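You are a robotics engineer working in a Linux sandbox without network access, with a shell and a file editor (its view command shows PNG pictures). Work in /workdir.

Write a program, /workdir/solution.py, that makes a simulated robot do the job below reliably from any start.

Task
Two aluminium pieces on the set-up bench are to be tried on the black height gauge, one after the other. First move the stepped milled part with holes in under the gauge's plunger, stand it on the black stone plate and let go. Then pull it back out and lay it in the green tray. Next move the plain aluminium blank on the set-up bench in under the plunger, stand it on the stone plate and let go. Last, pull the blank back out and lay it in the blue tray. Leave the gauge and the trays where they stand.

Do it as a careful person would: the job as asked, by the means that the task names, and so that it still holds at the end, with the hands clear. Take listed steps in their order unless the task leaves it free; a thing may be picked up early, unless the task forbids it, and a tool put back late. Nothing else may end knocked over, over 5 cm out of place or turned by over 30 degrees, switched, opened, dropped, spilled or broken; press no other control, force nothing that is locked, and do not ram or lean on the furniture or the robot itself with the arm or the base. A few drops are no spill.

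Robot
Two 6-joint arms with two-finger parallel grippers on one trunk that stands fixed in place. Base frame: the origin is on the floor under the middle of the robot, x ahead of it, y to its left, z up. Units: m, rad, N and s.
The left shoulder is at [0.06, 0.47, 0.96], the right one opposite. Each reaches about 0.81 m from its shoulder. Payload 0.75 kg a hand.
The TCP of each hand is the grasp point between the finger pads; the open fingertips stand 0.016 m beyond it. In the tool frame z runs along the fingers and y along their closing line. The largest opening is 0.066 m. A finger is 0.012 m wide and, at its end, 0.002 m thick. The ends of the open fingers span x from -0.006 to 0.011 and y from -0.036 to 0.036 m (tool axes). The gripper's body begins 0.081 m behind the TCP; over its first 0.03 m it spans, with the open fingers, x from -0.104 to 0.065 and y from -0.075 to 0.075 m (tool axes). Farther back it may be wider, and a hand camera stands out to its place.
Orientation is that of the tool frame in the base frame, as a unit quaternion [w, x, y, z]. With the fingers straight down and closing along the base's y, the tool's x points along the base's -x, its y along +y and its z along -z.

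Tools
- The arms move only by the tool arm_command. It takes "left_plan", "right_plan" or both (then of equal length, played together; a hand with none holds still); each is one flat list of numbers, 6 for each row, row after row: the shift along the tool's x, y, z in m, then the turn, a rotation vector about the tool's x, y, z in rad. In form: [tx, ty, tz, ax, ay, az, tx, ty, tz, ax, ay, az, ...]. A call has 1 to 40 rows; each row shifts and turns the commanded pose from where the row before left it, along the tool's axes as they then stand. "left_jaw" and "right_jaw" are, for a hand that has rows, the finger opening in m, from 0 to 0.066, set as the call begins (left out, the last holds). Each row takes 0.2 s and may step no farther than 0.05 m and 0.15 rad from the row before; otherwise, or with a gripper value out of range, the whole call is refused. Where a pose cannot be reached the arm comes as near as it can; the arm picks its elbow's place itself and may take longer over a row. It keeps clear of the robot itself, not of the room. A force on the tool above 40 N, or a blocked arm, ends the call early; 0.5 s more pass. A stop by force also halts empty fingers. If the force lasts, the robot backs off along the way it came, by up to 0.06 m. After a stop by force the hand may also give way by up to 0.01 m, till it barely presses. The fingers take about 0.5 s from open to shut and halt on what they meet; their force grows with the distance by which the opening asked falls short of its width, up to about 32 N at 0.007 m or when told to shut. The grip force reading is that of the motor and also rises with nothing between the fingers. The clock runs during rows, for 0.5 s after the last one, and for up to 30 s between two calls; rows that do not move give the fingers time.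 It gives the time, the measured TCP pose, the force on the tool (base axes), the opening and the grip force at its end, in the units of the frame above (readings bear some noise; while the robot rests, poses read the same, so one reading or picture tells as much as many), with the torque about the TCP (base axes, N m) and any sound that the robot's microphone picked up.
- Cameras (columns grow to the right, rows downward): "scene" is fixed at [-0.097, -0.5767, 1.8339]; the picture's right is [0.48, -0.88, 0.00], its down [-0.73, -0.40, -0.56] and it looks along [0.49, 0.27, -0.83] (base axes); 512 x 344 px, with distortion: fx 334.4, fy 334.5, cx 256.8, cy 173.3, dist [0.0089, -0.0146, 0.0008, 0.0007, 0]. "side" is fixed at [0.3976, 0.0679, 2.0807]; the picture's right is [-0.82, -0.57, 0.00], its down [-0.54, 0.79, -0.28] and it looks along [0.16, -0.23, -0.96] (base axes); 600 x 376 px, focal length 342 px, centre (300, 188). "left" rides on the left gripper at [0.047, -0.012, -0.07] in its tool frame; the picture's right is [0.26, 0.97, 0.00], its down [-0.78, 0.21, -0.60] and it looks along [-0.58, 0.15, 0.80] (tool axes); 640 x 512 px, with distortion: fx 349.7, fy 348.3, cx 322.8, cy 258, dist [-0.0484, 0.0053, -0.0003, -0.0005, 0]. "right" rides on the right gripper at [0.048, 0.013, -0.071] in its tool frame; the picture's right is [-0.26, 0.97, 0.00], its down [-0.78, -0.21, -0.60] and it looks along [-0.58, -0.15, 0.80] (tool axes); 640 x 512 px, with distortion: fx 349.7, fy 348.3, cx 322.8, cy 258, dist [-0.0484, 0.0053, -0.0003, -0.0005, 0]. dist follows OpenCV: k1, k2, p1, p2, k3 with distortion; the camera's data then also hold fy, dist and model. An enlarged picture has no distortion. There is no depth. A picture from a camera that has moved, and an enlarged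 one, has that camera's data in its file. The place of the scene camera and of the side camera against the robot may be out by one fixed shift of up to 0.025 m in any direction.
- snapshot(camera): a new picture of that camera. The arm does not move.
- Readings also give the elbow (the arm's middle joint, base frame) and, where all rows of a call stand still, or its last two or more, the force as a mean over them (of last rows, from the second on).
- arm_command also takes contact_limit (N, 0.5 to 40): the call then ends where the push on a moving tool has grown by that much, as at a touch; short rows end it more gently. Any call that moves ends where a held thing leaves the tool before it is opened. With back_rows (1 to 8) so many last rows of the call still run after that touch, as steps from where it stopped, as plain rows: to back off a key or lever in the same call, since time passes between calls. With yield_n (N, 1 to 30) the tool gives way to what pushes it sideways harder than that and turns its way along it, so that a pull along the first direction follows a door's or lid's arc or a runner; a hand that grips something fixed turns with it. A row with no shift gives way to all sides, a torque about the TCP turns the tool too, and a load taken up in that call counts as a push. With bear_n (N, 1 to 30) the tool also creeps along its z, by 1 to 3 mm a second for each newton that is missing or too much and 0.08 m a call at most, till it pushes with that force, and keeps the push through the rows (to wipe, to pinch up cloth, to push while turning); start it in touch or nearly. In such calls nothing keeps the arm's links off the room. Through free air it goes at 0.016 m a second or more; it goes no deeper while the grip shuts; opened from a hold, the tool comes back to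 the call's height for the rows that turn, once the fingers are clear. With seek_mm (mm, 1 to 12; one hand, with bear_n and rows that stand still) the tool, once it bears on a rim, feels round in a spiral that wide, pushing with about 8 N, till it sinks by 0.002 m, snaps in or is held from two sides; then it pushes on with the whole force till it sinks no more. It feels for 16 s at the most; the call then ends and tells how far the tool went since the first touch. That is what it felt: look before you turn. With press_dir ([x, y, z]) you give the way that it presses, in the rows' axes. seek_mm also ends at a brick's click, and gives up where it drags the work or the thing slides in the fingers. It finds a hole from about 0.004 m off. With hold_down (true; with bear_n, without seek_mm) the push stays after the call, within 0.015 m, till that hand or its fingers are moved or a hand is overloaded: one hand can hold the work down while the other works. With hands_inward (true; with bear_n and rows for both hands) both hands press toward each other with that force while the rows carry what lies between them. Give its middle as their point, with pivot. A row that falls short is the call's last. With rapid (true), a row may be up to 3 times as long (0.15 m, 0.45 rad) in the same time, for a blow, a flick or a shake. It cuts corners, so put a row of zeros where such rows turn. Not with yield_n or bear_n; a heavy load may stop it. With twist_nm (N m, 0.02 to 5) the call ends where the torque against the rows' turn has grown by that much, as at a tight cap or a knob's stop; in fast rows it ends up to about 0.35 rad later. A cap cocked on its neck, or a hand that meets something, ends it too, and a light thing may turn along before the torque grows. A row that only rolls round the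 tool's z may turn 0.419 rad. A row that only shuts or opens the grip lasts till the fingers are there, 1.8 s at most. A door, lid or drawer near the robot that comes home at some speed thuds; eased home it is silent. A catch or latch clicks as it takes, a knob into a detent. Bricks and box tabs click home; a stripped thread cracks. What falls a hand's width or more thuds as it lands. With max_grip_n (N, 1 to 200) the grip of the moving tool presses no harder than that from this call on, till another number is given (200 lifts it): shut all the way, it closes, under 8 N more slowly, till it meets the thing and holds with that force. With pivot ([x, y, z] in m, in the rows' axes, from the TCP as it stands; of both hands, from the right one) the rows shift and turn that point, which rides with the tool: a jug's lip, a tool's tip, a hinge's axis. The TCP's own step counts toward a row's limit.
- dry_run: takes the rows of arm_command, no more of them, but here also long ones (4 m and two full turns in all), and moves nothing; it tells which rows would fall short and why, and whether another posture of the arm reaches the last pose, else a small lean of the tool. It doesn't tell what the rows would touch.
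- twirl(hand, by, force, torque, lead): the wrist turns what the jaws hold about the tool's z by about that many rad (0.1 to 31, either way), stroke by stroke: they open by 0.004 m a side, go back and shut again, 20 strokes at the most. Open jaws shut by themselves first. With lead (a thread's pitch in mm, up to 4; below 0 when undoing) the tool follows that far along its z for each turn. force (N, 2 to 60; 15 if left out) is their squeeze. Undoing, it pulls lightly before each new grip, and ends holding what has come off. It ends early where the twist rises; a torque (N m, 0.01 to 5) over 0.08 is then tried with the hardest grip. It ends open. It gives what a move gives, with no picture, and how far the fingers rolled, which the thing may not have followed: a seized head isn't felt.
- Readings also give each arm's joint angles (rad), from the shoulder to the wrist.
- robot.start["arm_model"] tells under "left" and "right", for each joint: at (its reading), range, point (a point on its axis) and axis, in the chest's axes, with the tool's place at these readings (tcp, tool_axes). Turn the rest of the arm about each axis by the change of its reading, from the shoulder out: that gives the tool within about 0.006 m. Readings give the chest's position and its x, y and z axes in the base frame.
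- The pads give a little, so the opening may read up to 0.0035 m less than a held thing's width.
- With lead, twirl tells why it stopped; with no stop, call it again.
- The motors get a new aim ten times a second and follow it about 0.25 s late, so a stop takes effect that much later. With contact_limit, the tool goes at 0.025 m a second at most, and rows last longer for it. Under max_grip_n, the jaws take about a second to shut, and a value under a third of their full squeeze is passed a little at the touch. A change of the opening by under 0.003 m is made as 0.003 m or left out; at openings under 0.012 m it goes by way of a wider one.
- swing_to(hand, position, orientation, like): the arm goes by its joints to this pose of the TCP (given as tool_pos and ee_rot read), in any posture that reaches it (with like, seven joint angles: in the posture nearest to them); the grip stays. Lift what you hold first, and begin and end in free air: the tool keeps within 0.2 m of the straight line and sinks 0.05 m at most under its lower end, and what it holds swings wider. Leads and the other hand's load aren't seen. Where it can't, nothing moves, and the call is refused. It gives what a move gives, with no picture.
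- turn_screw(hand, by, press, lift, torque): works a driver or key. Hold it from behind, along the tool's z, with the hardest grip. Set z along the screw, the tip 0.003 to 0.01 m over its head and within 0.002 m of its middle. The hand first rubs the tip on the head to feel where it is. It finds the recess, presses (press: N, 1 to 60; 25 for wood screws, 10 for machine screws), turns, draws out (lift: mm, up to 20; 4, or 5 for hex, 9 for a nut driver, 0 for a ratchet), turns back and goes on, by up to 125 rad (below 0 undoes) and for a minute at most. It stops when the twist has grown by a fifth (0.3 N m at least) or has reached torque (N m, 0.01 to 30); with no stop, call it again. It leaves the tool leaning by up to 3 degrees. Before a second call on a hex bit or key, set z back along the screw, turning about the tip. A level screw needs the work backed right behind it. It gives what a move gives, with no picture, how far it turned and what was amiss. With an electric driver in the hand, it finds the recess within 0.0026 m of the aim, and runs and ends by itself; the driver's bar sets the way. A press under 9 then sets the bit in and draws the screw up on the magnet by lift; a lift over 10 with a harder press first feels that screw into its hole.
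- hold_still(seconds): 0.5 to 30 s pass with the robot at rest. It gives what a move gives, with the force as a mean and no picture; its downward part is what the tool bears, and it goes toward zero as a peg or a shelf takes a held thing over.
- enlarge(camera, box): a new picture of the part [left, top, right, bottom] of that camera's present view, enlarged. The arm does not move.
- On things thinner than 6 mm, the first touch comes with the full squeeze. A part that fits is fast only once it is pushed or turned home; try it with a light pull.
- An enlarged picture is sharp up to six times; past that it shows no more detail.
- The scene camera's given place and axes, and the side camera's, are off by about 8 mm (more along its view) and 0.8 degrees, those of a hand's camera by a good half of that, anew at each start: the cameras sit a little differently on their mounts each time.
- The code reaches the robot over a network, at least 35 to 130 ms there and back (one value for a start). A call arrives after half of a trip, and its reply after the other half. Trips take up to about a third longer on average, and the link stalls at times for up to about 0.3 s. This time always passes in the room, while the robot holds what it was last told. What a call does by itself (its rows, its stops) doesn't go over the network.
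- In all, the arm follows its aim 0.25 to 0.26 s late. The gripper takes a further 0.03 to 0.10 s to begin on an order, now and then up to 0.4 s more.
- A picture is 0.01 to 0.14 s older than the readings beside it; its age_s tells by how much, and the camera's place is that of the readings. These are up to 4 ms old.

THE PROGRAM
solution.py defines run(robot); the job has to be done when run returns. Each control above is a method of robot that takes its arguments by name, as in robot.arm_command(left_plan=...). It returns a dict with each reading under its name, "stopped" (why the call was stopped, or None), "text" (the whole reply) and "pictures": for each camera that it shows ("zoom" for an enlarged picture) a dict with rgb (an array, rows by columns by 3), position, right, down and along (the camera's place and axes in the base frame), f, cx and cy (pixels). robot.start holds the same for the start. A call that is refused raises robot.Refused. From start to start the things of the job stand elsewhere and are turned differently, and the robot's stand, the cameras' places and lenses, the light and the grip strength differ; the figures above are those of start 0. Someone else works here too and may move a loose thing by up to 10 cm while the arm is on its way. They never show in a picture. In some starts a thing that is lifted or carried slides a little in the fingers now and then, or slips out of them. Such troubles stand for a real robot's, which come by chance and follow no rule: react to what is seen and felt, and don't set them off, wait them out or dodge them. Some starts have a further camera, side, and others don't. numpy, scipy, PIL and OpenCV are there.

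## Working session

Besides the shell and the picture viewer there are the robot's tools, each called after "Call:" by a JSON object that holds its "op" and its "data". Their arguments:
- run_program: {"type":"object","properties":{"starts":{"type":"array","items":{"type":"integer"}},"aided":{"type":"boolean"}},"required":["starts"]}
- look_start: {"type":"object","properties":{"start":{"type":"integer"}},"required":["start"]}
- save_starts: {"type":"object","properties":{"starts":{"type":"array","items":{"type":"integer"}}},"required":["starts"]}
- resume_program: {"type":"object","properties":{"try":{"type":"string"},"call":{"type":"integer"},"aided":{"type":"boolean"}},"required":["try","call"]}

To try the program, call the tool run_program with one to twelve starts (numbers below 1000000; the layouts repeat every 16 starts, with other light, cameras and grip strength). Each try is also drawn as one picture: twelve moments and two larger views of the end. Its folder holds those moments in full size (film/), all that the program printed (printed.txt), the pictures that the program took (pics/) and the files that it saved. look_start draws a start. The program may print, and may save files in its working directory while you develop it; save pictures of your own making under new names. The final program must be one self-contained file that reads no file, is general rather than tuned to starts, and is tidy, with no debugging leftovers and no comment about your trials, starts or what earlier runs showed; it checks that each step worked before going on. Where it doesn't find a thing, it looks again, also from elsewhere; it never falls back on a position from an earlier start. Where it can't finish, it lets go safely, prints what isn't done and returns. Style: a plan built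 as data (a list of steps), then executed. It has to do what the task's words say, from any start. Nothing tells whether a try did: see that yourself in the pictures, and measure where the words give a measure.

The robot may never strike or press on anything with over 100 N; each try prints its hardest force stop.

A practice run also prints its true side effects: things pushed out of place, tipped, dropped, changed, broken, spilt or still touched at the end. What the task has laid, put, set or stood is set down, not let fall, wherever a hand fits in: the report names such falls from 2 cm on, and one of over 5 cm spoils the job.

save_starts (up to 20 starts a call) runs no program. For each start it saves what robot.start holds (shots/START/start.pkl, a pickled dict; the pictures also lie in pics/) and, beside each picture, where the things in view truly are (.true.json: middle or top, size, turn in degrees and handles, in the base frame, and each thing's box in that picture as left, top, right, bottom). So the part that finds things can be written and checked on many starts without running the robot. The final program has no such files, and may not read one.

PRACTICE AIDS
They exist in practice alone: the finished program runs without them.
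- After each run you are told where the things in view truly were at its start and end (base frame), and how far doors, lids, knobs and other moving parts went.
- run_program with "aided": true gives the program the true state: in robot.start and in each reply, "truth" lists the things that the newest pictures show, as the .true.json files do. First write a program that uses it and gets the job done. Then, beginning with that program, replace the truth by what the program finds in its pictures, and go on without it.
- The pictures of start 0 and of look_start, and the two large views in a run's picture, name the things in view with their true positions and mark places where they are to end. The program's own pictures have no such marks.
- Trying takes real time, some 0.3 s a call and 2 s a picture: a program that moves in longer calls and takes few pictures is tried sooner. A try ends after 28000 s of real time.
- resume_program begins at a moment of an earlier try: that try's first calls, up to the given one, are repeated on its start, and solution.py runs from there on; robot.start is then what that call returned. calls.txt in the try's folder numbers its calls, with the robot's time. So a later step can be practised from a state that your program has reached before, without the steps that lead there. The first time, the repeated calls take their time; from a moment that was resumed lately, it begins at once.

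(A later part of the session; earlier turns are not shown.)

```bash
cd /workdir && cat src/e_arm.py
```

```text
# --------------------------------------------------------------------------
# Moving an arm
# --------------------------------------------------------------------------

class Setback(Exception):
    """Something did not go as planned; the step may be tried again."""


class Overload(Setback):
    """An arm has stopped because of the force on it."""


Held = namedtuple("Held", "body hold width")  # hold is the tool's pose in the body's frame


def friction(joints, load):
    """How far each joint's aim has to lead it to make it go backward (first row) and forward (second row)."""
    lifting = 0.03 + 0.03 * np.sin(joints[1])
    leads = np.array([[-0.003, -lifting, -0.014, -0.004, -0.006, -0.003], [0.003, -0.002, 0.004, 0.005, 0.004, 0.003]])
    return leads - load * np.array([0.0, 0.028, 0.013, 0.0, 0.006, 0.0])


class Arm:
    """An arm with its hand and camera. Joints are as they read; poses are where the tool truly is."""

    LOW = np.array([-1.5, -0.6, 0.25, -2.5, 0.17, -2.8])
    HIGH = np.array([1.5, 1.5, 2.45, 2.5, 2.1, 2.8])
    LEVERS = np.array([0.7, 0.6, 0.45, 0.2, 0.2, 0.2])
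    OFFSET_DOUBT = np.array([1.6, 1.0, 1.5, 4.0, 2.0, 3.0]) * DEGREE
    LOCAL_DOUBT = np.array([0.0025] * 3 + [0.009] * 3)
    STRENGTH = 14.5  # N m that the shoulder can be trusted to raise

    def __init__(self, robot, side, chart):
        self.robot, self.side, self.map = robot, side, chart
        self.chain = Chain(robot.start["arm_model"][side], np.array(robot.start["chest position"]))
        self.read(robot.start)
        self.aim = self.last_look = self.chain.pose(self.joints)
        self.bias = np.zeros((2, 6))  # what the joints need beyond friction()
        self.errors = np.zeros(12)  # offsets of the joints, then a nudge of the tool that holds only nearby
        self.mount = self.given_mount = inverse(self.aim) @ camera_pose(robot.start["pictures"][side])
        self.mount_quality = 0.0
        self.held = None
        self.load = 0.0  # kg that the hand bears; below zero it presses down
        self.points = hand_points(side, OPEN)
        chart.loosen(self, np.r_[self.OFFSET_DOUBT, self.LOCAL_DOUBT])

    def read(self, reply):
        rotation = Rotation.from_quat(np.roll(reply[self.side + "_ee_rot"], -1)).as_matrix()
        self.joints = self.chain.joints(frame(rotation, reply[self.side + "_tool_pos"]))
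        self.gap = reply[self.side + "_finger_gap"]

    def pose_at(self, joints, errors=None):
        errors = self.errors if errors is None else errors
        return nudged(self.chain.pose(joints + errors[:6]), errors[6:])

    @property
    def pose(self):
        return self.pose_at(self.joints)

    def distance(self, points):
        return np.linalg.norm((points - self.chain.shoulder)[..., :2], axis=-1)

    def joints_for(self, poses, least_bend=0.27):
        """Joints for the poses; out of reach, those that come nearest."""
        return self.chain.joints(nudged(poses, -self.errors[6:]), least_bend + self.errors[2]) - self.errors[:6]

    def effort(self, poses, load=0.0, least_bend=0.1):
        """A cost that grows as the elbow or the wrist straightens, and is infinite beyond the joints' limits."""
        joints = self.joints_for(poses, least_bend)
        cost = (np.maximum(0.75 - joints[..., 2], 0) / 0.35) ** 2 + (np.maximum(0.5 - joints[..., 4], 0) / 0.25) ** 2
        cost += load * (np.maximum(0.9 - joints[..., 2], 0) / 0.1) ** 2
        return np.where(((joints > self.LOW) & (joints < self.HIGH)).all(-1), cost, np.inf)

    def overstrain(self, joints, load):
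        """By how much the torque of the arm's weight and its load is beyond the shoulder's strength."""
        reach = self.distance(self.chain.pose(joints)[..., :3, 3])
        return np.maximum(5.5 * np.sin(joints[..., 1]) + (11.3 + 9.8 * load) * reach - self.STRENGTH, 0.0)

    def slopes(self):
        camera = self.pose @ self.mount
        return np.column_stack([difference(self.pose_at(self.joints, self.errors + step) @ self.mount, camera)
                                for step in np.eye(12) * 1e-5]) / 1e-5

    def adjust(self, change):
        self.errors = self.errors + change

    def view(self):
        """A picture from the hand. The fingers in it show how the camera sits on the hand, and are then covered."""
        picture = self.robot.snapshot(camera=self.side)["pictures"][self.side]
        reading = camera_pose(picture) @ inverse(self.given_mount)
        keep = np.exp(-separation(reading, self.last_look) / 0.2)
        self.joints, self.last_look = self.chain.joints(reading), reading
        self.errors[6:] *= keep
        self.map.loosen(self, np.r_[[0.0005] * 6, self.LOCAL_DOUBT * np.sqrt(1 - keep ** 2)], np.repeat([1.0, keep], 6))
        if self.mount_quality < 0.85:
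            prior = np.diag(np.repeat([0.003, 0.006, 1e-6], 3) ** 2)
            fingers = {seen_fingers(self.side, self.gap): frame()}
            fit = find_camera(View(picture, self, self.given_mount), prior, fingers)
            if fit.overall > self.mount_quality:
                self.mount, self.mount_quality = fit.camera, fit.overall
        view = View(picture, self, self.pose @ self.mount, 0.625)
        for side in (1, -1):
            view.cover(apply(self.pose, finger_corners(self.gap, side)))
        if self.held:
            view.cover(apply(self.pose @ inverse(self.held.hold), self.held.body.points), 8)
        return view

    def send(self, aims, **options):
        """Command the arm through the poses, in rows that are short enough."""
        rows = []
        for aim in aims:
            for pose in straight(self.aim, aim, 0.028)[1:]:
                step, self.aim = inverse(self.aim) @ pose, pose
                rows.append(np.r_[step[:3, 3], turn_vector(step[:3, :3])])
        for first in range(0, len(rows), 40):
            plan = np.ravel(rows[first:first + 40]).tolist()
            reply = self.robot.arm_command(**{self.side + "_plan": plan}, **options)
            self.read(reply)
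            trouble = reply["stopped"] or next((key for key in reply if "reach" in key), None)
            if trouble:
                self.anchor()
                raise (Overload if "force" in trouble else Setback)(f"the {self.side} arm was held up: {trouble}")

    def anchor(self):
        """Set the robot's aim to where the arm stands, so that it is known."""
        self.aim = self.chain.pose(self.joints)
        orientation = np.roll(Rotation.from_matrix(self.aim[:3, :3]).as_quat(), 1).tolist()
        try:
            self.read(self.robot.swing_to(hand=self.side, position=self.aim[:3, 3].tolist(), orientation=orientation))
        except self.robot.Refused:
            pass

    def follow(self, route, pace, learn=True):
        """Go through the joints of the route. A stretched arm may read its own friction as a bump; it tries on."""
        for tries_left in (2, 1, 0):
            try:
                return self.drive(route, pace, learn)
            except Overload:
                if not tries_left or self.joints[2] > 0.85:
                    raise
                route = route[np.linalg.norm((route - self.joints) * self.LEVERS, axis=1).argmin():]

    def drive(self, route, pace, learn):
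        """Command the route, easing in and out, and lead each joint by as much as it will trail."""
        if self.load > 0 and self.overstrain(self.joints, self.load) and route[-1, 1] > self.joints[1] - 0.04:
            route = self.chain.leant(route, self.joints[1])
        route = np.vstack([self.joints, route])
        lengths = np.r_[0.0, np.cumsum(np.linalg.norm(np.diff(route, axis=0) * self.LEVERS, axis=1))]
        shares = (1 - np.cos(np.linspace(0, np.pi, int(1.6 * lengths[-1] / pace) + 3))) / 2
        goals = np.column_stack([np.interp(shares * lengths[-1], lengths, column) for column in route.T])
        at, run, aims = self.joints, np.zeros(6), []
        for goal in goals[1:]:
            step = np.where(np.abs(goal - at) > 0.001, goal - at, 0.0)
            run = np.where(step * run < 0, step, run + step)
            backward, forward = friction(goal, self.load) + self.bias
            leads = (forward + backward) / 2 + np.sign(run) * (forward - backward) / 2
            aims += [at + leads] * (not aims)
            at = at + step
            aims.append(at + leads)
        self.send(self.chain.pose(np.array(aims + aims[-1:])))
        if learn:
            missed = np.array([run < 0, run > 0]) * np.clip(at - self.joints, -0.02, 0.02)
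            self.bias = np.clip(self.bias + missed, -0.03, 0.03)

    def settle(self, pose, tolerance=0.0015):
        """Close in on a pose that the arm has come near."""
        goal = self.joints_for(pose)
        for _ in range(4):
            if separation(self.pose, self.pose_at(goal), 0.05) < tolerance:
                break
            self.follow(goal[None], 0.01)

    def line(self, pose, pace=0.015, learn=True):
        self.follow(self.joints_for(straight(self.pose, pose, 0.01)[1:]), pace, learn)

    def reach(self, pose, tolerance=0.0015):
        self.line(pose)
        self.settle(pose, tolerance)

    def jaw(self, opening, force=200.0):
        self.send([self.aim] * 4, **{self.side + "_jaw": opening}, max_grip_n=force)
```

```bash
cd /workdir && cat src/a_geometry.py src/b_shapes.py
```

```text
"""Try two aluminium pieces on the height gauge, one after the other, and lay each in its tray.

The things are found by fitting their shapes to the edges in the pictures, and the same fits show where the hands
truly are. The plunger hangs lower than the pieces are tall, so each piece is first stood on the stone plate beside
it, and then slid in while the other hand holds the plunger up.
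"""
from collections import namedtuple

import cv2
import numpy as np
from scipy.linalg import block_diag
from scipy.spatial.transform import Rotation

# --------------------------------------------------------------------------
# Frames: 4 x 4 matrices, singly or in stacks
# --------------------------------------------------------------------------

AHEAD, LEFT, UP = np.eye(3)
DEGREE = np.pi / 180
inverse = np.linalg.inv


def frame(rotation=np.eye(3), position=np.zeros(3)):
    result = np.zeros(np.broadcast_shapes(np.shape(rotation)[:-2], np.shape(position)[:-1]) + (4, 4))
    result[..., :3, :3], result[..., :3, 3], result[..., 3, 3] = rotation, position, 1.0
    return result


def turn_vector(rotation):
    return Rotation.from_matrix(rotation).as_rotvec()


def turn(axis, angle):
    across = np.cross(np.eye(3), axis)
    angle = np.asarray(angle)[..., None, None]
    return np.eye(3) + np.sin(angle) * across + (1 - np.cos(angle)) * (across @ across)


def apply(pose, points):
    moved = np.atleast_2d(points) @ np.swapaxes(pose[..., :3, :3], -1, -2) + pose[..., None, :3, 3]
    return moved[..., 0, :] if np.ndim(points) == 1 else moved


def shifted(pose, shift):
    return frame(pose[..., :3, :3], pose[..., :3, 3] + shift)


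def backed(pose, distance):
    """The tool's pose drawn back along its fingers."""
    return shifted(pose, -distance * pose[..., :3, 2])


def nudged(pose, change):
    """The pose shifted by the first three numbers of change, and turned on the spot by the last three."""
    rotation = Rotation.from_rotvec(change[..., 3:]).as_matrix()
    return frame(rotation @ pose[..., :3, :3], pose[..., :3, 3] + change[..., :3])


def difference(pose, origin):
    """The change that nudges origin onto pose."""
    rotation = pose[..., :3, :3] @ np.swapaxes(origin[..., :3, :3], -1, -2)
    return np.concatenate([pose[..., :3, 3] - origin[..., :3, 3], turn_vector(rotation)], axis=-1)


def partway(start, end, share):
    return nudged(start, share * difference(end, start))


def separation(pose, origin, radius=0.1):
    """About how far a point that is radius away from a pose moves between the two."""
    change = difference(pose, origin)
    return np.linalg.norm(np.r_[change[:3], change[3:] * radius])


def level(heading):
    return turn(UP, heading)[..., 0]


def bearing(vector):
    return np.arctan2(vector[..., 1], vector[..., 0])


def wrapped(angle, period=2 * np.pi):
    return (angle + period / 2) % period - period / 2


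def upright(position, yaw):
    return frame(turn(UP, yaw), position)


def tool_pose(position, heading, dip):
    """Fingers pointing along heading and down by dip, closing on a level line."""
    return frame(turn(UP, heading) @ turn(LEFT, np.pi / 2 + dip), position)


def straight(start, end, step):
    """Evenly spaced poses on the straight way from start to end, both included."""
    count = int(separation(end, start, 0.2) / step) + 2
    return partway(start, end, np.linspace(0, 1, count)[:, None])


def combinations(*values):
    return [column.ravel() for column in np.meshgrid(*values, indexing="ij")]


def span(low, high, step):
    return np.arange(low, high + step / 2, step)


class Chain:
    """Kinematics of one arm. Its joints: waist, lean, bend of the elbow, and roll, pitch and twist of the wrist."""

    def __init__(self, model, chest):
        shoulder, elbow, wrist = (np.array(model["point"][i]) for i in (1, 3, 5))
        self.shoulder = shoulder + chest
        self.upper = np.linalg.norm(elbow - shoulder)
        self.fore = np.linalg.norm(wrist - elbow)
        self.hand = np.linalg.norm(model["tcp"] - wrist)

    def pose(self, joints):
        waist, lean, bend, roll, pitch, twist = np.moveaxis(joints, -1, 0)
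        upper = turn(UP, waist) @ turn(LEFT, lean)
        fore = upper @ turn(LEFT, bend)
        hand = fore @ turn(UP, roll) @ turn(LEFT, pitch) @ turn(UP, twist)
        return frame(hand, self.shoulder + (upper * self.upper + fore * self.fore + hand * self.hand)[..., 2])

    def joints(self, pose, least_bend=0.0):
        """Joints for a pose, elbow up; out of reach, those that stretch toward it with the least bend."""
        wrist = backed(pose, self.hand)[..., :3, 3] - self.shoulder
        cosine = ((wrist ** 2).sum(-1) - self.upper ** 2 - self.fore ** 2) / (2 * self.upper * self.fore)
        waist, bend = bearing(wrist), np.arccos(np.clip(cosine, -1.0, np.cos(least_bend)))
        lean = (np.arctan2(np.hypot(wrist[..., 0], wrist[..., 1]), wrist[..., 2])
                - np.arctan2(self.fore * np.sin(bend), self.upper + self.fore * np.cos(bend)))
        rest = turn(LEFT, -lean - bend) @ turn(UP, -waist) @ pose[..., :3, :3]
        return np.stack([waist, lean, bend, bearing(rest[..., 2]), np.arccos(np.clip(rest[..., 2, 2], -1.0, 1.0)),
                         np.arctan2(rest[..., 2, 1], -rest[..., 2, 0])], axis=-1)

    def leant(self, joints, lean):
        """The joints with at least that lean; the hand keeps its height and its attitude, and moves outward."""
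        old, new, slope = joints[..., 1], np.maximum(joints[..., 1], lean), joints[..., 1] + joints[..., 2]
        rise = np.clip(np.cos(slope) + (np.cos(old) - np.cos(new)) * self.upper / self.fore, -1.0, 1.0)
        out = self.upper * (np.sin(new) - np.sin(old)) + self.fore * (np.sin(np.arccos(rise)) - np.sin(slope))
        return self.joints(shifted(self.pose(joints), out[..., None] * level(joints[..., 0])))


# --------------------------------------------------------------------------
# Shapes of the things
# --------------------------------------------------------------------------

BENCH = 0.85
TRAY_FLOOR = 0.004
PLATE_TOP = 0.04
PLUNGER_TIP = 0.07
KNOB_HEIGHT, KNOB_WIDTH = 0.292, 0.024
OPEN = 0.066
PAD = frame(position=(0.004, 0.0, 0.01))  # where the fingers touch what they grip, in the tool frame


def box(x, y, z):
    """A box between the given (low, high) bounds, as centre, half size and corner radius."""
    bounds = np.array([x, y, z], float)
    return np.r_[bounds.mean(1), np.ptp(bounds, axis=1) / 2, 0.0]


def block(width, length, bottom, top):
    return box((-length / 2, length / 2), (-width / 2, width / 2), (bottom, top))


def post(x, y, radius, bottom, top):
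    return np.array([x, y, (bottom + top) / 2, radius, radius, (top - bottom) / 2, radius])


def distance_to(solids, points, limit=0.04):
    """How far each point is from the nearest of the solids, up to a limit; below zero inside."""
    result = np.full(points.shape[:-1], limit)
    x, y, z = np.moveaxis(points, -1, 0).copy()
    for cx, cy, cz, hx, hy, hz, radius in solids:
        near = (np.abs(x - cx) < hx + limit) & (np.abs(y - cy) < hy + limit) & (np.abs(z - cz) < hz + limit)
        side = corner_distance(np.abs(x[near] - cx) - hx + radius, np.abs(y[near] - cy) - hy + radius) - radius
        result[near] = np.minimum(result[near], corner_distance(side, np.abs(z[near] - cz) - hz))
    return result


def corner_distance(a, b):
    return np.hypot(np.maximum(a, 0), np.maximum(b, 0)) + np.minimum(np.maximum(a, b), 0)


def edge(start, end, spacing, faces=np.zeros(6), radius=0.0):
    """Rows for short bits of an edge: place, extent, the normals of the faces there, and an outline's offset."""
    count = max(1, round(np.linalg.norm(end - start) / spacing))
    step = (end - start) / count
    return [np.r_[start + step * (i + 0.5), step, np.ravel(faces), radius] for i in range(count)]


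def edges_of(solids, spacing, trim=0.0):
    rows, axes = [], np.eye(3)
    for solid in solids:
        centre, half, radius = solid[:3], solid[3:6], solid[6]
        for along in range(3):
            run = axes[along] * (half[along] - trim)
            if radius == 0 and half[along] > trim + 0.002:
                for a, b in ((1, 1), (1, -1), (-1, 1), (-1, -1)):
                    faces = a * axes[along - 1], b * axes[along - 2]
                    middle = centre + (faces[0] + faces[1]) * half
                    rows += edge(middle - run, middle + run, spacing, faces)
        if radius:
            run = UP * half[2]
            for side in (radius, -radius):
                rows += edge(centre - run, centre + run, spacing, radius=side)
    return np.array(rows)


def outline(solids, spacing):
    """Points along the edges of boxes, with their corners."""
    edges = edges_of(solids, spacing)
    ends = np.vstack([edges[:, :3] + side * edges[:, 3:6] for side in (-0.5, 0.5)])
    return np.unique(ends.round(5), axis=0)


class Body:
    """A rigid thing: solids to keep clear of, edges to find it by, and its pose, with the origin at its foot."""

    yaws = span(-90, 80, 10) * DEGREE
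    colour = None

    def __init__(self, name, solids, edges=np.zeros((0, 13)), pose=None):
        self.name, self.solids, self.pose = name, np.array(solids), pose
        self.edges = edges[distance_to(self.solids, edges[:, :3]) + np.abs(edges[:, 12]) > -0.001]

    @property
    def place(self):
        return self.pose[:3, 3]

    @property
    def yaw(self):
        return bearing(self.pose[:, 0])

    def local(self, points):
        return apply(inverse(self.pose), points)

    def distance(self, points):
        return distance_to(self.solids, self.local(points))

    def adjust(self, change):
        self.pose = slid(self.pose, change)


def slid(pose, change):
    """The pose moved on its level by a change of x, y and yaw."""
    return nudged(pose, np.r_[change[:2], 0.0, 0.0, 0.0, change[2]])


class Piece(Body):
    """A work piece, long along its x; the last of its solids is the one to grip.

    tipping is how it can raise the plunger by itself, coming from the side with a long edge of its foot on the plate:
    in stages, the degrees that it leans toward the plunger, and the millimetres that the nearer edge of its top is
    beyond the plunger.
    """

    def __init__(self, name, solids, tipping):
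        super().__init__(name, solids, edges_of(solids, 0.005))
        self.tipping = tipping
        self.length, self.width = 2 * self.solids[-1, 3:5]
        self.height = self.solids[-1, 2] + self.solids[-1, 5]
        self.mass = 2700 * np.prod(2 * self.solids[:, 3:6], axis=1).sum()
        self.points = outline(self.solids[np.unique([0, len(solids) - 1])], 0.012)
        self.raised = np.maximum(self.points, (-1.0, -1.0, 0.016))  # the same, clear of what the piece stands on


def milled_part():
    """It leans away, so that its flange takes up the plunger, which then rides along its side and over its edge."""
    lugs = [box((side * 0.0295, side * 0.038), (-0.0155, 0.0155), (0.0065, 0.0135)) for side in (1, -1)]
    return Piece("milled part", [block(0.05, 0.08, 0.0, 0.0065), *lugs, block(0.028, 0.055, 0.0065, 0.038)],
                 [(0, -12), (-30, -16), (-62, -21), (-62, 8), (-30, 11)])


def blank():
    """It leans toward the plunger till the edge of its top passes under the tip."""
    return Piece("blank", [block(0.05, 0.08, 0.0, 0.04)], [(0, -15), (27, -14), (54, -12), (54, 4), (30, 12)])


class Stand(Body):
    """A thing to stand pieces on; the first of its solids bears them."""

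    def margin(self, points):
        """How far inside the bearing face the points lie, seen from above."""
        return (self.solids[0, 3:5] - np.abs(self.local(points)[..., :2] - self.solids[0, :2])).min(-1)

    @property
    def top(self):
        return BENCH + 2 * self.solids[0, 5]


class Tray(Stand):
    """A tray; colour is the channel that outshines the others."""

    yaws = span(-90, 85, 5) * DEGREE

    def __init__(self, name, colour):
        walls = [box((-0.124, 0.124), (side * 0.107, side * 0.114), (0.0, 0.021)) for side in (1, -1)]
        walls += [box((side * 0.117, side * 0.124), (-0.114, 0.114), (0.0, 0.021)) for side in (1, -1)]
        edges = edges_of([block(0.229, 0.249, 0.0, 0.021)], 0.01, trim=0.012)
        super().__init__(name, [block(0.214, 0.234, 0.0, TRAY_FLOOR), *walls], edges)
        self.colour = colour


class Gauge(Stand):
    """The height gauge. Its origin lies under the plunger, and y runs from there to the column."""

    yaws = span(-30, 30, 6) * DEGREE

    def __init__(self):
        plate = box((-0.075, 0.075), (-0.065, 0.135), (0.0, PLATE_TOP))
        head = box((-0.029, 0.029), (-0.0145, 0.0145), (0.181, 0.2505))
        arm = box((-0.018, 0.018), (0.0145, 0.124), (0.204, 0.2345))
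        column, aerial = post(0.0, 0.106, 0.014, PLATE_TOP, 0.29), post(0.024, 0.008, 0.0025, 0.251, 0.275)
        clamp = box((-0.045, -0.018), (0.096, 0.116), (0.21, 0.23))
        button = box((-0.007, 0.007), (-0.021, -0.0145), (0.187, 0.201))
        plunger = [post(0.0, 0.0, 0.004, PLUNGER_TIP, 0.181), post(0.0, 0.0, 0.004, 0.251, 0.273),
                   post(0.0, 0.0, KNOB_WIDTH / 2, KNOB_HEIGHT - 0.009, KNOB_HEIGHT + 0.009)]
        edges = np.vstack([edges_of([plate, column, aerial, *plunger], 0.007), edges_of([head, arm], 0.007, 0.006)])
        super().__init__("gauge", [plate, head, arm, column, aerial, clamp, button, *plunger], edges)


def finger_corners(gap, side):
    """Corners of a finger in the tool frame: the tip, the blade 56 mm behind it, the root, and the blade's window."""
    corners = np.array([(-0.0008, 0.0, 0.016), (0.0092, 0.0, 0.016), (0.0092, 0.0017, 0.016),
                        (-0.0191, 0.0046, -0.04), (0.0206, 0.0046, -0.04), (0.0206, 0.0252, -0.04),
                        (-0.028, 0.006, -0.066), (0.02, 0.006, -0.058),
                        (0.0034, 0.0015, -0.0022), (0.0112, 0.0046, -0.04), (-0.0092, 0.0046, -0.04)])
    return (corners + LEFT * gap / 2) * (1, side, 1)


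def finger_edges(gap, pairs, spacing):
    fingers = [finger_corners(gap, side) for side in (1, -1)]
    return np.vstack([edge(corners[a], corners[b], spacing) for corners in fingers for a, b in pairs])


def hand_solids(side):
    """The finger rail, the bracket above it, the camera below it, and the gripper's body, in the tool frame."""
    camera = 0.0125 if side == "right" else -0.0125
    return [box((-0.03, 0.03), (-0.075, 0.075), (-0.111, -0.081)),
            box((-0.104, -0.03), (-0.021, 0.021), (-0.12, -0.096)),
            box((0.046, 0.066), (camera - 0.01, camera + 0.01), (-0.09, -0.063)),
            box((-0.04, 0.04), (-0.035, 0.035), (-0.22, -0.111))]


def hand_points(side, gap):
    """Points all over a hand, to measure its room by."""
    solids = hand_solids(side)
    blades = finger_edges(gap, ((0, 3), (1, 4), (2, 5), (3, 6), (0, 5)), 0.009)[:, :3]
    corners = [finger_corners(gap, side) for side in (1, -1)]
    return np.vstack([outline(solids[:3], 0.012), outline(solids[3:], 0.03), blades, *corners])


def hand_body(side, gap, pose):
    """A hand as a thing that the other hand has to keep clear of."""
    tips = box((-0.008, 0.013), (-gap / 2 - 0.012, gap / 2 + 0.012), (-0.012, 0.016))
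    blades = box((-0.02, 0.021), (-gap / 2 - 0.025, gap / 2 + 0.025), (-0.081, -0.012))
    return Body(side + " hand", [*hand_solids(side), tips, blades], pose=pose)


def seen_fingers(side, gap):
    """The fingers, with the edges that their own camera sees."""
    edges = finger_edges(gap, ((0, 1), (0, 3), (1, 4), (2, 5), (8, 9), (8, 10)), 0.003)
    return Body("fingers", hand_solids(side)[:1], edges)
```

```bash
cd /workdir && cat src/d_map.py src/z_dev.py ed.py mkx.py mk.sh p2.py; cat x.txt
```

```text
# --------------------------------------------------------------------------
# The map: where the things, the cameras and the hands truly are
# --------------------------------------------------------------------------

SEEN, SURE = 0.48, 0.66  # how well a picture has to bear a body out
ANYWHERE = np.array([0.1, 0.1, 0.5])


class Map:
    """One Kalman filter over the places of the bodies and the errors of the eyes, which are cameras and arms."""

    def __init__(self, bodies):
        self.bodies, self.rows, self.spread = bodies, {}, np.zeros((0, 0))
        self.misses = {body: [] for body in bodies}  # where a close look has not found it

    def loosen(self, part, doubt, keep=0.0):
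        """Keep only that share of the part's old doubt and its ties to the others, and add a new doubt."""
        if part not in self.rows:
            self.rows[part] = len(self.spread) + np.arange(len(doubt))
            self.spread = np.pad(self.spread, (0, len(doubt)))
        rows = self.rows[part]
        self.spread[:, rows] *= keep
        self.spread.T[:, rows] *= keep
        self.spread[rows, rows] += np.square(doubt)

    def placed(self, but=None):
        return {body: body.pose for body in self.bodies if body.pose is not None and body is not but}

    def prior(self, view, placed):
        """How the camera and the bodies hang on the filter's numbers, and the covariance that this gives them."""
        slopes = np.zeros((6 + 3 * len(placed), len(self.spread)))
        slopes[:6, self.rows[view.eye]] = view.eye.slopes()
        for i, body in enumerate(placed):
            slopes[6 + 3 * i + np.arange(3), self.rows[body]] = 1.0
        noise = np.r_[[0.0007] * 3, [0.002] * 3, [0.0006, 0.0006, 0.004] * len(placed)]
        return slopes, slopes @ self.spread @ slopes.T + np.diag(noise ** 2)

    def learn(self, fit):
        slopes, prior = self.prior(fit.view, fit.placed)
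        gain = self.spread @ slopes.T @ inverse(prior)
        self.spread -= gain @ (prior - fit.spread) @ gain.T
        self.spread = (self.spread + self.spread.T) / 2
        for part, rows in self.rows.items():
            part.adjust(gain[rows] @ fit.change)

    def fit(self, view, placed):
        return find_camera(view, self.prior(view, placed)[1], placed)

    def search(self, view, body, centre, radius):
        """The best fit of the body anywhere within radius of centre; None if the view shows no place for it."""
        spots = self.spots(view, body, centre, radius)
        if len(spots) == 0:
            return None
        others = self.placed(but=body)
        known = self.fit(view, others)
        prior = block_diag(self.prior(view, others)[1], np.diag(ANYWHERE ** 2))
        return find_body(view, prior, known.camera if known.overall > SEEN else view.pose, others, body, spots)

    def adopt(self, fit, body):
        """Put the body where a search has found it."""
        body.pose = fit.placed[body]
        self.loosen(body, ANYWHERE)
        placed = self.placed()
        self.learn(refine(fit.view, self.prior(fit.view, placed)[1], fit.camera, placed))

    def sight(self, view, body, radius):
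        """Look for the body in a view, first where it should be and then within radius; learn from it if it shows."""
        fit = self.fit(view, {body: body.pose, **self.placed(but=body)})
        quality = fit.quality[body] - fit.strain
        if quality < SURE:
            other = self.search(view, body, body.place, radius)
            if other and other.quality[body] - other.strain > max(quality + 0.06, SEEN):
                self.adopt(other, body)
                return True
        if quality > SEEN:
            self.learn(fit)
        return quality > SEEN

    def floor(self, points):
        """The height of what a piece would stand on at each of the points."""
        heights = np.full(np.shape(points)[:-1], BENCH)
        for stand in self.placed():
            if isinstance(stand, Stand):
                heights = np.where(stand.margin(points) > 0, stand.top, heights)
        return heights

    def spots(self, view, body, centre, radius):
        """Places in view, within reach of the job, where the body's foot could be."""
        steps = span(-radius, radius, 0.005 if isinstance(body, Piece) else 0.007)
        spots = np.column_stack(combinations(centre[0] + steps, centre[1] + steps, BENCH))
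        if isinstance(body, Piece):
            spots[:, 2] = self.floor(spots)
        keep = view.shows(spots + UP * 0.02) & (np.abs(spots[:, 0] - 0.64) < 0.17)
        for other in self.placed(but=body):
            keep &= other.distance(spots + UP * 0.016) > 0.014
        for miss in self.misses[body] if isinstance(view.eye, FixedCamera) else []:
            keep &= np.linalg.norm(spots - miss, axis=1) > 0.025
        if body.colour is not None:
            ring = level(span(0, 315, 45) * DEGREE) * 0.08
            keep &= view.coloured(spots[:, None] + ring, body.colour).mean(1) > 0.6
        return spots[keep]


class FixedCamera:
    """A camera that stands in the room, a little off its given place."""

    DOUBT = np.array([0.015] * 3 + [0.012] * 3)

    def __init__(self, robot, name, chart):
        self.robot, self.name = robot, name
        self.picture = robot.start["pictures"][name]
        self.pose = camera_pose(self.picture)
        chart.loosen(self, self.DOUBT)

    def slopes(self):
        return np.eye(6)

    def adjust(self, change):
        self.pose = nudged(self.pose, change)

    def enlarged(self, centre, radius):
        """An enlarged picture of what lies within radius of centre; None if that is out of sight."""
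        x, y, depth = apply(inverse(self.pose), centre)
        size = np.array(self.picture["rgb"].shape[1::-1])
        pixel = np.array([x, y]) / depth * self.picture["f"] + (self.picture["cx"], self.picture["cy"])
        if depth < 0.1 or np.any(np.abs(pixel - size / 2) > size / 2 + 0.5 * radius / depth * self.picture["f"]):
            return None
        half = size / size[1] * np.clip(radius / depth * self.picture["f"], size[1] / 12, size[1] / 2)
        pixel = np.clip(pixel, half, size - half)
        corners = np.r_[pixel - half, pixel + half].round().astype(int).tolist()
        return self.robot.enlarge(camera=self.name, box=corners)["pictures"]["zoom"]

    def view(self, picture):
        return View(picture, self, self.pose)


import pickle as _pk, traceback as _tb
_EV=[]; _CALLS=[]; _TRUTH={}
def _ev(*a): _EV.append(f'[{len(_CALLS)}] '+' '.join(map(str,a)))
def _f(v,k=1e3): return ','.join(f'{x*k:.0f}' for x in np.ravel(v))
def _tr(r):
    for t in reversed(r.get('truth') or []): _TRUTH[t['name']]=t
class _Rec:
    def __init__(s,r): s.r=r; s.start=r.start; s.Refused=r.Refused; _tr(r.start)
    def __getattr__(s,n):
        def call(**k):
            r=getattr(s.r,n)(**k); _CALLS.append((n,k,r)); _tr(r)
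            if r.get('stopped') or any('reach' in x for x in r): _ev('STOP',str(r.get('stopped'))[:110],{x:r[x] for x in r if 'reach' in x},[r[s+'_joint angles'][3] for s in('right','left') if s+'_plan' in k or k.get('hand')==s])
            if 'sound' in r: _ev('SOUND',r['sound'])
            return r
        return call
def _wrap(cls,name,after):
    old=cls.__dict__[name]; static=isinstance(old,staticmethod); old=getattr(cls,name)
    def new(*a,**k):
        n=len(_CALLS); r=old(*a,**k); after(r,n,*a,**k); return r
    setattr(cls,name,staticmethod(new) if static else new)
def _rel(body,M):
    t=_TRUTH.get({'blank':'aluminium blank'}.get(body.name,body.name)); g=_TRUTH.get('gauge plate')
    if not(t and g and 'centre' in t and M.bodies[1].pose is not None): return ''
    return f"true {_f(np.array(t['centre'][:2])-g['top'][:2])};{wrapped(t['yaw']+90,180):.0f} z{t['foot_top_z'][0]:.3f} tilt{t.get('tilt')}"
def _est(b,M): return f"est {_f((b.place-M.bodies[1].place)[:2])};{np.degrees(wrapped(b.yaw,np.pi)):.0f}" if M.bodies[1].pose is not None else ''
_sight=Map.sight; _FITS=[]
_wrap(Map,'learn',lambda r,n,M,fit:_FITS.append(fit))
def _s(M,view,body,radius):
    a=view.eye; rel=inverse(body.pose)@a.pose; _FITS.clear(); ok=_sight(M,view,body,radius)
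    _ev('  see',a.side[0],body.name[:6],f'q{_FITS[-1].quality[body]:.2f}' if ok else 'FAIL','jump',_f((inverse(body.pose)@a.pose)[:3,3]-rel[:3,3]),_est(body,M) if isinstance(body,Piece) else '',_rel(body,M),'plunger %s'%_TRUTH['gauge plunger']['now'] if _TRUTH.get('gauge plunger',{}).get('now') else ''); return ok
Map.sight=_s
_wrap(Job,'find',lambda r,n,J,b,p=None:_ev('found',b.name,f'q{_FITS[-1].quality[b]:.2f}',_FITS[-1].view.eye.__dict__.get('name','hand'),_est(b,J.map),_rel(b,J.map)))
_wrap(Arm,'settle',lambda r,n,a,pose,tolerance=0:_ev('    settle',a.side[0],len(_CALLS)-n,'err',_f(difference(a.pose,pose)[:3]),'bend %.2f pitch %.2f'%(a.joints[2],a.joints[4]),'F',_f(_CALLS[-1][2].get(a.side+'_wrist_force',[]),1)))
_wrap(Arm,'jaw',lambda r,n,a,o,f=0:_ev('   jaw',a.side[0],_f(a.gap),_CALLS[-1][2][a.side+'_gripper_force']))
def _desc(m,J):
    dip=lambda P: np.degrees(np.arcsin(-P[2,2])); g=m.goal[:3,3]; ref=min([J.gauge,J.things['green tray'],J.things['blue tray']],key=lambda b:np.linalg.norm(b.place-g))
    return f"{'W' if len(m.way)>1 else 'C' if m.lifting else 'S'}{m.arm.side[0]} c{m.cost:.0f} d{dip(m.hold):.0f}/{dip(m.way[-1]):.0f} h{np.degrees(wrapped(bearing(m.hold[:,2]),np.pi)):.0f} b{np.hypot(*(m.hold@PAD)[:2,3])*1e3:.0f} {ref.name[:2]}({_f((g-ref.place)[:2])};{np.degrees(wrapped(bearing(m.goal[:,0]),np.pi)):.0f})"
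_mv=Job.move
def _m(J,piece,plan):
    last=[None]
    def p():
        m=plan(); d=_desc(m,J) if m.arm else 'none'
        _ev('PLAN',piece.name[:6],d); return m
    return _mv(J,piece,p)
Job.move=_m
_gl=Job.glance
def _g(J,a):
    p=a.pose; _FITS.clear(); _gl(J,a); _ev('  glance',f'q{_FITS[-1].overall:.2f} jump '+_f((a.pose-p)[:3,3]) if _FITS else 'none',_rel(a.held.body,J.map),'est',_f((a.pose@inverse(a.held.hold))[:3,3]-J.gauge.place))
Job.glance=_g
_wrap(Job,'nudge',lambda r,n,J,p:_ev('NUDGED'))
_print=print
def print(*a):
    _ev(*a)
    if a[0]!='Done:': _print(*a)
_run=run
def run(robot):
    try: _run(_Rec(robot))
    except Exception: _ev(_tb.format_exc()); _print(_tb.format_exc()[-600:])
    finally:
        if type(robot).__name__!='Replay':
            open('ev.txt','w').write('\n'.join(_EV)+'\n'); _pk.dump((robot.start,_CALLS),open('calls.pkl','wb'))
def sub(f,a,b,n=1):
    s=open(f).read(); assert s.count(a)>=1,(f,a); s=s.replace(a,b) if n==0 else s.replace(a,b,n); open(f,'w').write(s)
def between(f,a,b,new):
    s=open(f).read(); i=s.index(a); j=s.index(b,i) if b else len(s); open(f,'w').write(s[:i]+new+s[j:])
A,B,C,M,E_,F,G,Z=['src/'+n+'.py' for n in 'a_geometry b_shapes c_vision d_map e_arm f_plan g_job z_dev'.split()]
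from f1 import *
RUN,CALL,BODY=sys.argv[1],int(sys.argv[2]),open(sys.argv[3]).read()
D=[d for d in trace(RUN) if d['i']==CALL][0]
start,calls=pickle.load(open(RUN+'/calls.pkl','rb'))
m={k:np.array(v).tolist() for k,v in start['arm_model']['right'].items() if k in('point','tcp')}
src=open('src/a_geometry.py').read()+f'''
MODEL={m}
QC=np.array({D['qc'].tolist()})
def run(robot):
    ch=Chain(MODEL,np.array([0,0,.96])); S=dict(qc=QC.copy())
    def rd(r): return ch.joints(frame(Rotation.from_quat(np.roll(r['right_ee_rot'],-1)).as_matrix(),r['right_tool_pos']))
    S['q']=rd(robot.start)
    def go(tag,*qs,**kw):
        rows=[]
        for q in qs:
            a=ch.pose(S['qc']); 
            for p in straight(a,ch.pose(q),.028)[1:]:
                st=inverse(a)@p; a=p; rows+=list(np.r_[st[:3,3],turn_vector(st[:3,:3])])
            S['qc']=np.array(q)
        r=robot.arm_command(right_plan=[float(x) for x in rows],**kw); q=rd(r)
        if r['stopped']: S['qc']=q.copy()
        F=turn(UP,-q[0])@r['right_wrist_force']
        print(tag,'q',' '.join('%.2f'%x for x in q[[1,2,4]]),'dq',' '.join('%.0f'%x for x in (q-S['q'])[[1,2,4]]*1e3),'e',' '.join('%.0f'%x for x in (S['qc']-q)[[1,2,4]]*1e3),'F %.0f %.0f'%(F[0],F[2]),'z %.0f'%(1e3*r['right_tool_pos'][2]),'STOP' if r['stopped'] else '')
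        S['q']=q
    def V(s=0,e=0,w=0,p=None): return np.array([w,s,e,0,-(s+e) if p is None else p,0])
'''+BODY
open('solution.py','w').write(src)
#!/bin/sh
cd /workdir; cat src/[a-w]_*.py > solution.py; [ "$1" = final ] || cat src/z_dev.py >> solution.py; python3 -c "import ast;ast.parse(open('solution.py').read())"; wc -l solution.py
exec(open('p1.py').read())
# kinematic mock: checks planning only
rng=np.random.default_rng(0); OUT=[]
def follow(self,route,pace,learn=True):
    route=np.vstack([self.joints,route]); P=self.pose_at(np.linspace(route[:-1],route[1:],8)).reshape(-1,4,4)
    if all(b.pose is not None for b in J.map.bodies):
        ob=[b for b in J.obstacles(self) if not isinstance(b,Piece)]
        pts=apply(P,hand_points(self.side,self.gap))
        for c,who in [(b.distance(pts).min(),b.name[:2]) for b in ob]+[(pts[...,2].min()-BENCH,'be')]:
            if c<J.low and not(self.held and self.held.body is J.gauge): J.low,J.who=c,who+('H' if self.held else '')
    if self.held and self.held.body is not J.gauge: J.bends+=list(route[:,2]); J.pitch=min(J.pitch,route[:,4].min())
    if not((route[1:]>Arm.LOW-.1)&(route[1:]<Arm.HIGH+.1)).all(): OUT.append(f'LIMIT{route[-1].round(2)}')
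    self.joints=route[-1]
def jaw(self,o,f=200): self.gap=o or (self.held.width if self.held else 0)
Arm.follow=follow; Arm.jaw=jaw; Arm.anchor=lambda s:None; Arm.view=lambda s:type('V',(),{})()
Map.sight=lambda s,v,b,r:True; Job.glance=lambda s,a:None
def find(self,b,p=None): b.pose=T[b.name.split()[0]]; self.map.loosen(b,ANYWHERE)
Job.find=find
_mv=Job.move
def mv(self,piece,plan):
    m=_mv(self,piece,plan)
    dip=lambda P: np.degrees(np.arcsin(-P[2,2]))
    if m.arm:
        g=m.goal[:3,3]; ref=min([self.gauge,self.things['green tray'],self.things['blue tray']],key=lambda b:np.linalg.norm(b.place-g)); pad=(m.hold@PAD)[:3,3]
        OUT.append(f"{'W' if len(m.way)>1 else 'C' if m.lifting else 'S'}{m.arm.side[0]} c{m.cost:.0f} d{dip(m.hold):.0f}/{dip(m.way[-1]):.0f} h{np.degrees(wrapped(bearing(m.hold[:,2]),np.pi)):.0f} b{np.hypot(*pad[:2])*1e3:.0f} ({(g-ref.place)[0]*1e3:.0f},{(g-ref.place)[1]*1e3:.0f};{np.degrees(wrapped(bearing(m.goal[:,0]),np.pi)):.0f})"+self.txt)
    else: OUT.append('-')
    return m
Job.move=mv
_sd=Job.set_down
def sd(self,arm):
    p=arm.held.body; _sd(self,arm); p.pose=slid(p.pose,rng.normal(size=3)*[.002,.002,.04]); b=self.bends; self.txt=f' m{self.low*1e3:.0f}{self.who} e{b[0]:.2f}/{min(b):.2f}/{b[-1]:.2f} p{self.pitch:.2f}'.replace('0.','.'); self.low=1; self.bends=[]; self.pitch=9
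Job.set_down=sd
_lp=Job.lift_plunger
def lp(self):
    _lp(self); OUT.append("P"); self.low=1
Job.lift_plunger=lp
_n=Job.nudge
def nudge(self,p):
    arm=self.right; push=plan_push(arm,p,self.obstacles(arm,p)); _n(self,p); OUT.append('NUDGE')
    a=push[0][:3,3]; d=push[1][:3,3]-a; p.pose=p.pose@upright(d*.25,np.sign(np.cross(a,d)[2])*.5)
Job.nudge=nudge
_i=Job.__init__
def init(self,r):
    global J; _i(self,r); J=self; self.low=1; self.bends=[]; self.pitch=9
Job.__init__=init
_p=print
def print(*a):
    if a[0]!='Done:': OUT.append(' '.join(map(str,a))[:70])
    elif 'green' in a[1]: OUT.append('\n      ')
if __name__=='__main__':
  for s in map(int,sys.argv[1:]):
    st,T=load(s); OUT.clear(); t=time.time(); run(R(st)); _p(s,f'[{time.time()-t:.0f}s]',' | '.join(OUT),flush=True)
    q0=S['q'].copy()
    go('up',q0+V(-.07,-.02,p=-.01),q0+V(-.15,-.05,p=.1),q0+V(-.3,-.08,p=.3))
    w=W
    for r in RS:
        q=ch.joints(tool_pose(ch.shoulder*(1,1,0)+level(w)*r+UP*.95,w,32*DEGREE))
        a=S['qc'].copy(); b=q+V(-.016,-.018,p=0)
        go('to r%.2f T%.1f'%(r,5.5*np.sin(q[1])+(11.3+9.8*MASS)*r),*[a+(b-a)*k for k in (.1,.25,.4,.55,.7,.85,.95,1,1)])
        go('  lift',q+V(-.06,-.02,p=0),q+V(-.09,-.025,p=0),q+V(-.105,-.03,p=0),q+V(-.105,-.03,p=0))
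```

```bash
cd /workdir && ls runs | tail -8 && ls runs/021* | head -30 && d=$(ls -d runs/021* | head -1) && head -5 $d/calls.txt; wc -l $d/calls.txt; cat $d/ev.txt | head -70; cat p1.py show.py
```

```text
016_start39
017_start39
018_start39
019_start33
020_start33
021_start32
021_start33
021_start39
runs/021_start32:
calls.pkl
calls.txt
ev.txt
film
film.png
pics
printed.txt
solution.py

runs/021_start33:
calls.pkl
calls.txt
ev.txt
film
film.png
pics
printed.txt
solution.py

runs/021_start39:
calls.pkl
calls.txt
ev.txt
film
film.png
pics
printed.txt
solution.py
1 3.8 s arm_command
2 6.8 s arm_command
3 7.6 s swing_to
4 8.9 s arm_command
5 12.3 s arm_command
288 runs/021_start32/calls.txt
[6] Done: bring the arms to rest
[9] found blue tray q0.68 scene  
[10] found gauge q0.72 scene est 0,0;-1 
[11] found green tray q0.83 scene est 19,321;2 
[14] found milled part q0.81 side est -12,-279;90 true -10,-275;-90 z0.854 tilt0
[14] found blank q0.82 scene est -2,-534;-83 true 3,-532;-82 z0.850 tilt0
[14] Done: find the gauge, the trays and the pieces
[16]   see r gauge q0.79 jump -24,-9,6   
[18]   see r gauge q0.80 jump -1,-2,-3   
[18] PLAN milled Cr c20 d45/45 h-8 b0 ga(-44,-34;52)
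[20]   see r milled q0.69 jump -3,3,1 est -13,-277;90 true -10,-275;-90 z0.854 tilt0 
[20] PLAN milled Cr c20 d45/45 h-8 b0 ga(-44,-34;52)
[22]     settle r 0 err -1,-1,2 bend 0.68 pitch 1.57 F 23,-6,-3
[23]   see r milled q0.70 jump -5,2,-2 est -13,-277;90 true -10,-275;-90 z0.854 tilt0 
[24]     settle r 0 err -0,-1,-0 bend 0.71 pitch 1.53 F 27,-7,-2
[25]     settle r 0 err 0,1,0 bend 0.77 pitch 1.44 F 4,-2,5
[26]    jaw r 28 32.9
[29]     settle r 2 err -0,0,1 bend 0.74 pitch 1.49 F 4,0,-2
[30] STOP stopped in row 19 (right hand): the held thing left the tool; the commanded pose is now the measured one {} [1.216]
[31] Setback: the right arm was held up: stopped in row 19 (right hand): the held thing left the tool; the commanded pose is now the measured one
[32]    jaw r 66 0.0
[34] PLAN milled Cr c19 d45/45 h0 b0 ga(-44,-34;52)
[36]   see r milled q0.71 jump 7,5,0 est -21,-226;74 true -17,-225;74 z0.854 tilt0 
[36] PLAN milled Cr c19 d45/45 h0 b0 ga(-44,-34;52)
[38]     settle r 0 err -1,0,-3 bend 1.03 pitch 1.29 F 2,-2,6
[39]   see r milled q0.66 jump -2,0,-1 est -20,-226;74 true -17,-225;74 z0.854 tilt0 
[40]     settle r 0 err -0,0,-1 bend 1.04 pitch 1.26 F -1,-1,5
[41]     settle r 0 err 0,-1,1 bend 1.04 pitch 1.20 F 2,-1,5
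[42]    jaw r 28 32.6
[43]     settle r 0 err 0,0,-2 bend 1.02 pitch 1.23 F 1,0,-11
[47]   glance q0.82 jump 1,3,1 true -44,-34;53 z0.910 tilt0 est -44,-30,61
[48]     settle r 0 err 0,0,1 bend 1.32 pitch 0.60 F 1,1,4
[50]    jaw r 66 0.0
[54]   see r milled q0.72 jump 2,4,-0 est -44,-34;53 true -42,-36;52 z0.890 tilt0 
[54] Done: stand the milled part on the stone plate
[54] PLAN milled Wr c18 d38/38 h0 b22 ga(-4,-5;50)
[56]   see r milled q0.73 jump -0,0,0 est -43,-34;53 true -42,-36;52 z0.890 tilt0 
[56] PLAN milled Wr c18 d38/38 h0 b22 ga(-4,-5;50)
[58]     settle r 0 err -0,-0,-0 bend 1.59 pitch 0.61 F -13,-4,2
[59]   see r milled q0.53 jump -13,2,0 est -36,-26;53 true -42,-36;52 z0.890 tilt0 
[59] PLAN milled Wr c18 d38/38 h0 b22 ga(-4,-5;50)
[61]     settle r 0 err 0,0,-2 bend 1.53 pitch 0.61 F -13,-4,1
[62]   see r milled q0.59 jump 0,-0,0 est -36,-27;52 true -42,-36;52 z0.890 tilt0 
[63]     settle r 0 err 0,-1,1 bend 1.52 pitch 0.59 F -13,-4,0
[66]     settle r 2 err -0,-1,0 bend 1.44 pitch 0.55 F -8,-1,-4
[67]    jaw r 28 33.5
[70]     settle r 2 err -1,0,-0 bend 1.35 pitch 0.57 F 18,6,-3
[72]   glance none true 13,-35;50 z0.890 tilt0 est 20,-26,39
[74]     settle r 2 err -0,0,1 bend 1.19 pitch 0.57 F -7,-3,0
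[78]     settle r 2 err 1,-0,-0 bend 0.95 pitch 0.99 F 23,4,-2
[81]     settle r 1 err 1,-3,1 bend 0.75 pitch 1.30 F 29,1,-4
[86]     settle r 4 err -3,4,0 bend 0.91 pitch 1.25 F -18,4,1
[91]     settle r 4 err -7,14,-0 bend 1.08 pitch 0.93 F 5,14,6
[96]     settle r 4 err -7,13,-0 bend 1.27 pitch 0.51 F -0,14,4
[98]    jaw r 66 0.0
[102]   see r milled q0.70 jump 12,3,-0 est -19,3;53 true -19,2;53 z0.890 tilt0 
[102] PLAN milled Wr c33 d41/41 h0 b22 ga(-12,-3;15)
[104]   see r milled q0.74 jump 0,0,0 est -19,3;53 true -19,2;53 z0.890 tilt0 
[104] PLAN milled Wr c33 d41/41 h0 b22 ga(-12,-3;15)
[106]     settle r 0 err 1,-1,-1 bend 1.37 pitch 0.64 F -11,-4,2
[107]   see r milled q0.53 jump 1,-1,-1 est -20,1;51 true -19,2;53 z0.890 tilt0 
[108]     settle r 0 err -1,-0,-1 bend 1.37 pitch 0.58 F -10,-4,2
[111]     settle r 2 err -1,-0,-0 bend 1.28 pitch 0.56 F 1,0,-0
[112]    jaw r 28 33.6
[116]     settle r 0 err 1,1,0 bend 1.46 pitch 0.37 F -3,-7,5
[118]   glance q0.72 jump 2,1,1 true -18,24;16 z0.890 tilt0 est -18,26,40
[120]     settle r 2 err -1,1,0 bend 1.30 pitch 0.39 F 13,13,-2
[123]     settle r 2 err 1,-2,0 bend 1.16 pitch 0.78 F 4,4,-6
[126]     settle r 2 err -1,3,0 bend 1.05 pitch 1.11 F 10,18,-4
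[131]     settle r 4 err 2,-4,0 bend 1.14 pitch 1.08 F 7,-4,2
exec(open('dev.py').read())
class R:
    def __init__(s,st): s.start=st
def load(s):
    st=pickle.load(open(f'shots/{s}/start.pkl','rb')); T={}
    for f in sorted(glob.glob(f'shots/{s}/pics/*.true.json')): T=truth_poses(json.load(open(f))['things'],T)
    return st,T
import cv2,sys,glob,numpy as np
# show.py run cols width idx...
run=glob.glob(f'runs/{sys.argv[1]}*')[0]; cols=int(sys.argv[2]); w=int(sys.argv[3])
ims=[]
for a in sys.argv[4:]:
    for f in sorted(glob.glob(f'{run}/pics/{int(a):03d}_*.png') if a.isdigit() else glob.glob(f'{run}/{a}')):
        im=cv2.imread(f)
        if f.endswith(('_left.png','_right.png')): im=im[::-1,::-1]
        h=int(w*.8); k=min(w/im.shape[1],h/im.shape[0]); im=cv2.resize(im,None,fx=k,fy=k,interpolation=cv2.INTER_AREA if k<1 else cv2.INTER_CUBIC)
        o=np.zeros((h,w,3),np.uint8); o[:im.shape[0],:im.shape[1]]=im[:h,:w]
        cv2.putText(o,f.split('/')[-1][:-4],(4,16),0,.55,(0,255,255),1); ims.append(o)
while len(ims)%cols: ims.append(ims[0]*0)
cv2.imwrite('v/a.png',np.vstack([np.hstack(ims[i:i+cols]) for i in range(0,len(ims),cols)]))
```

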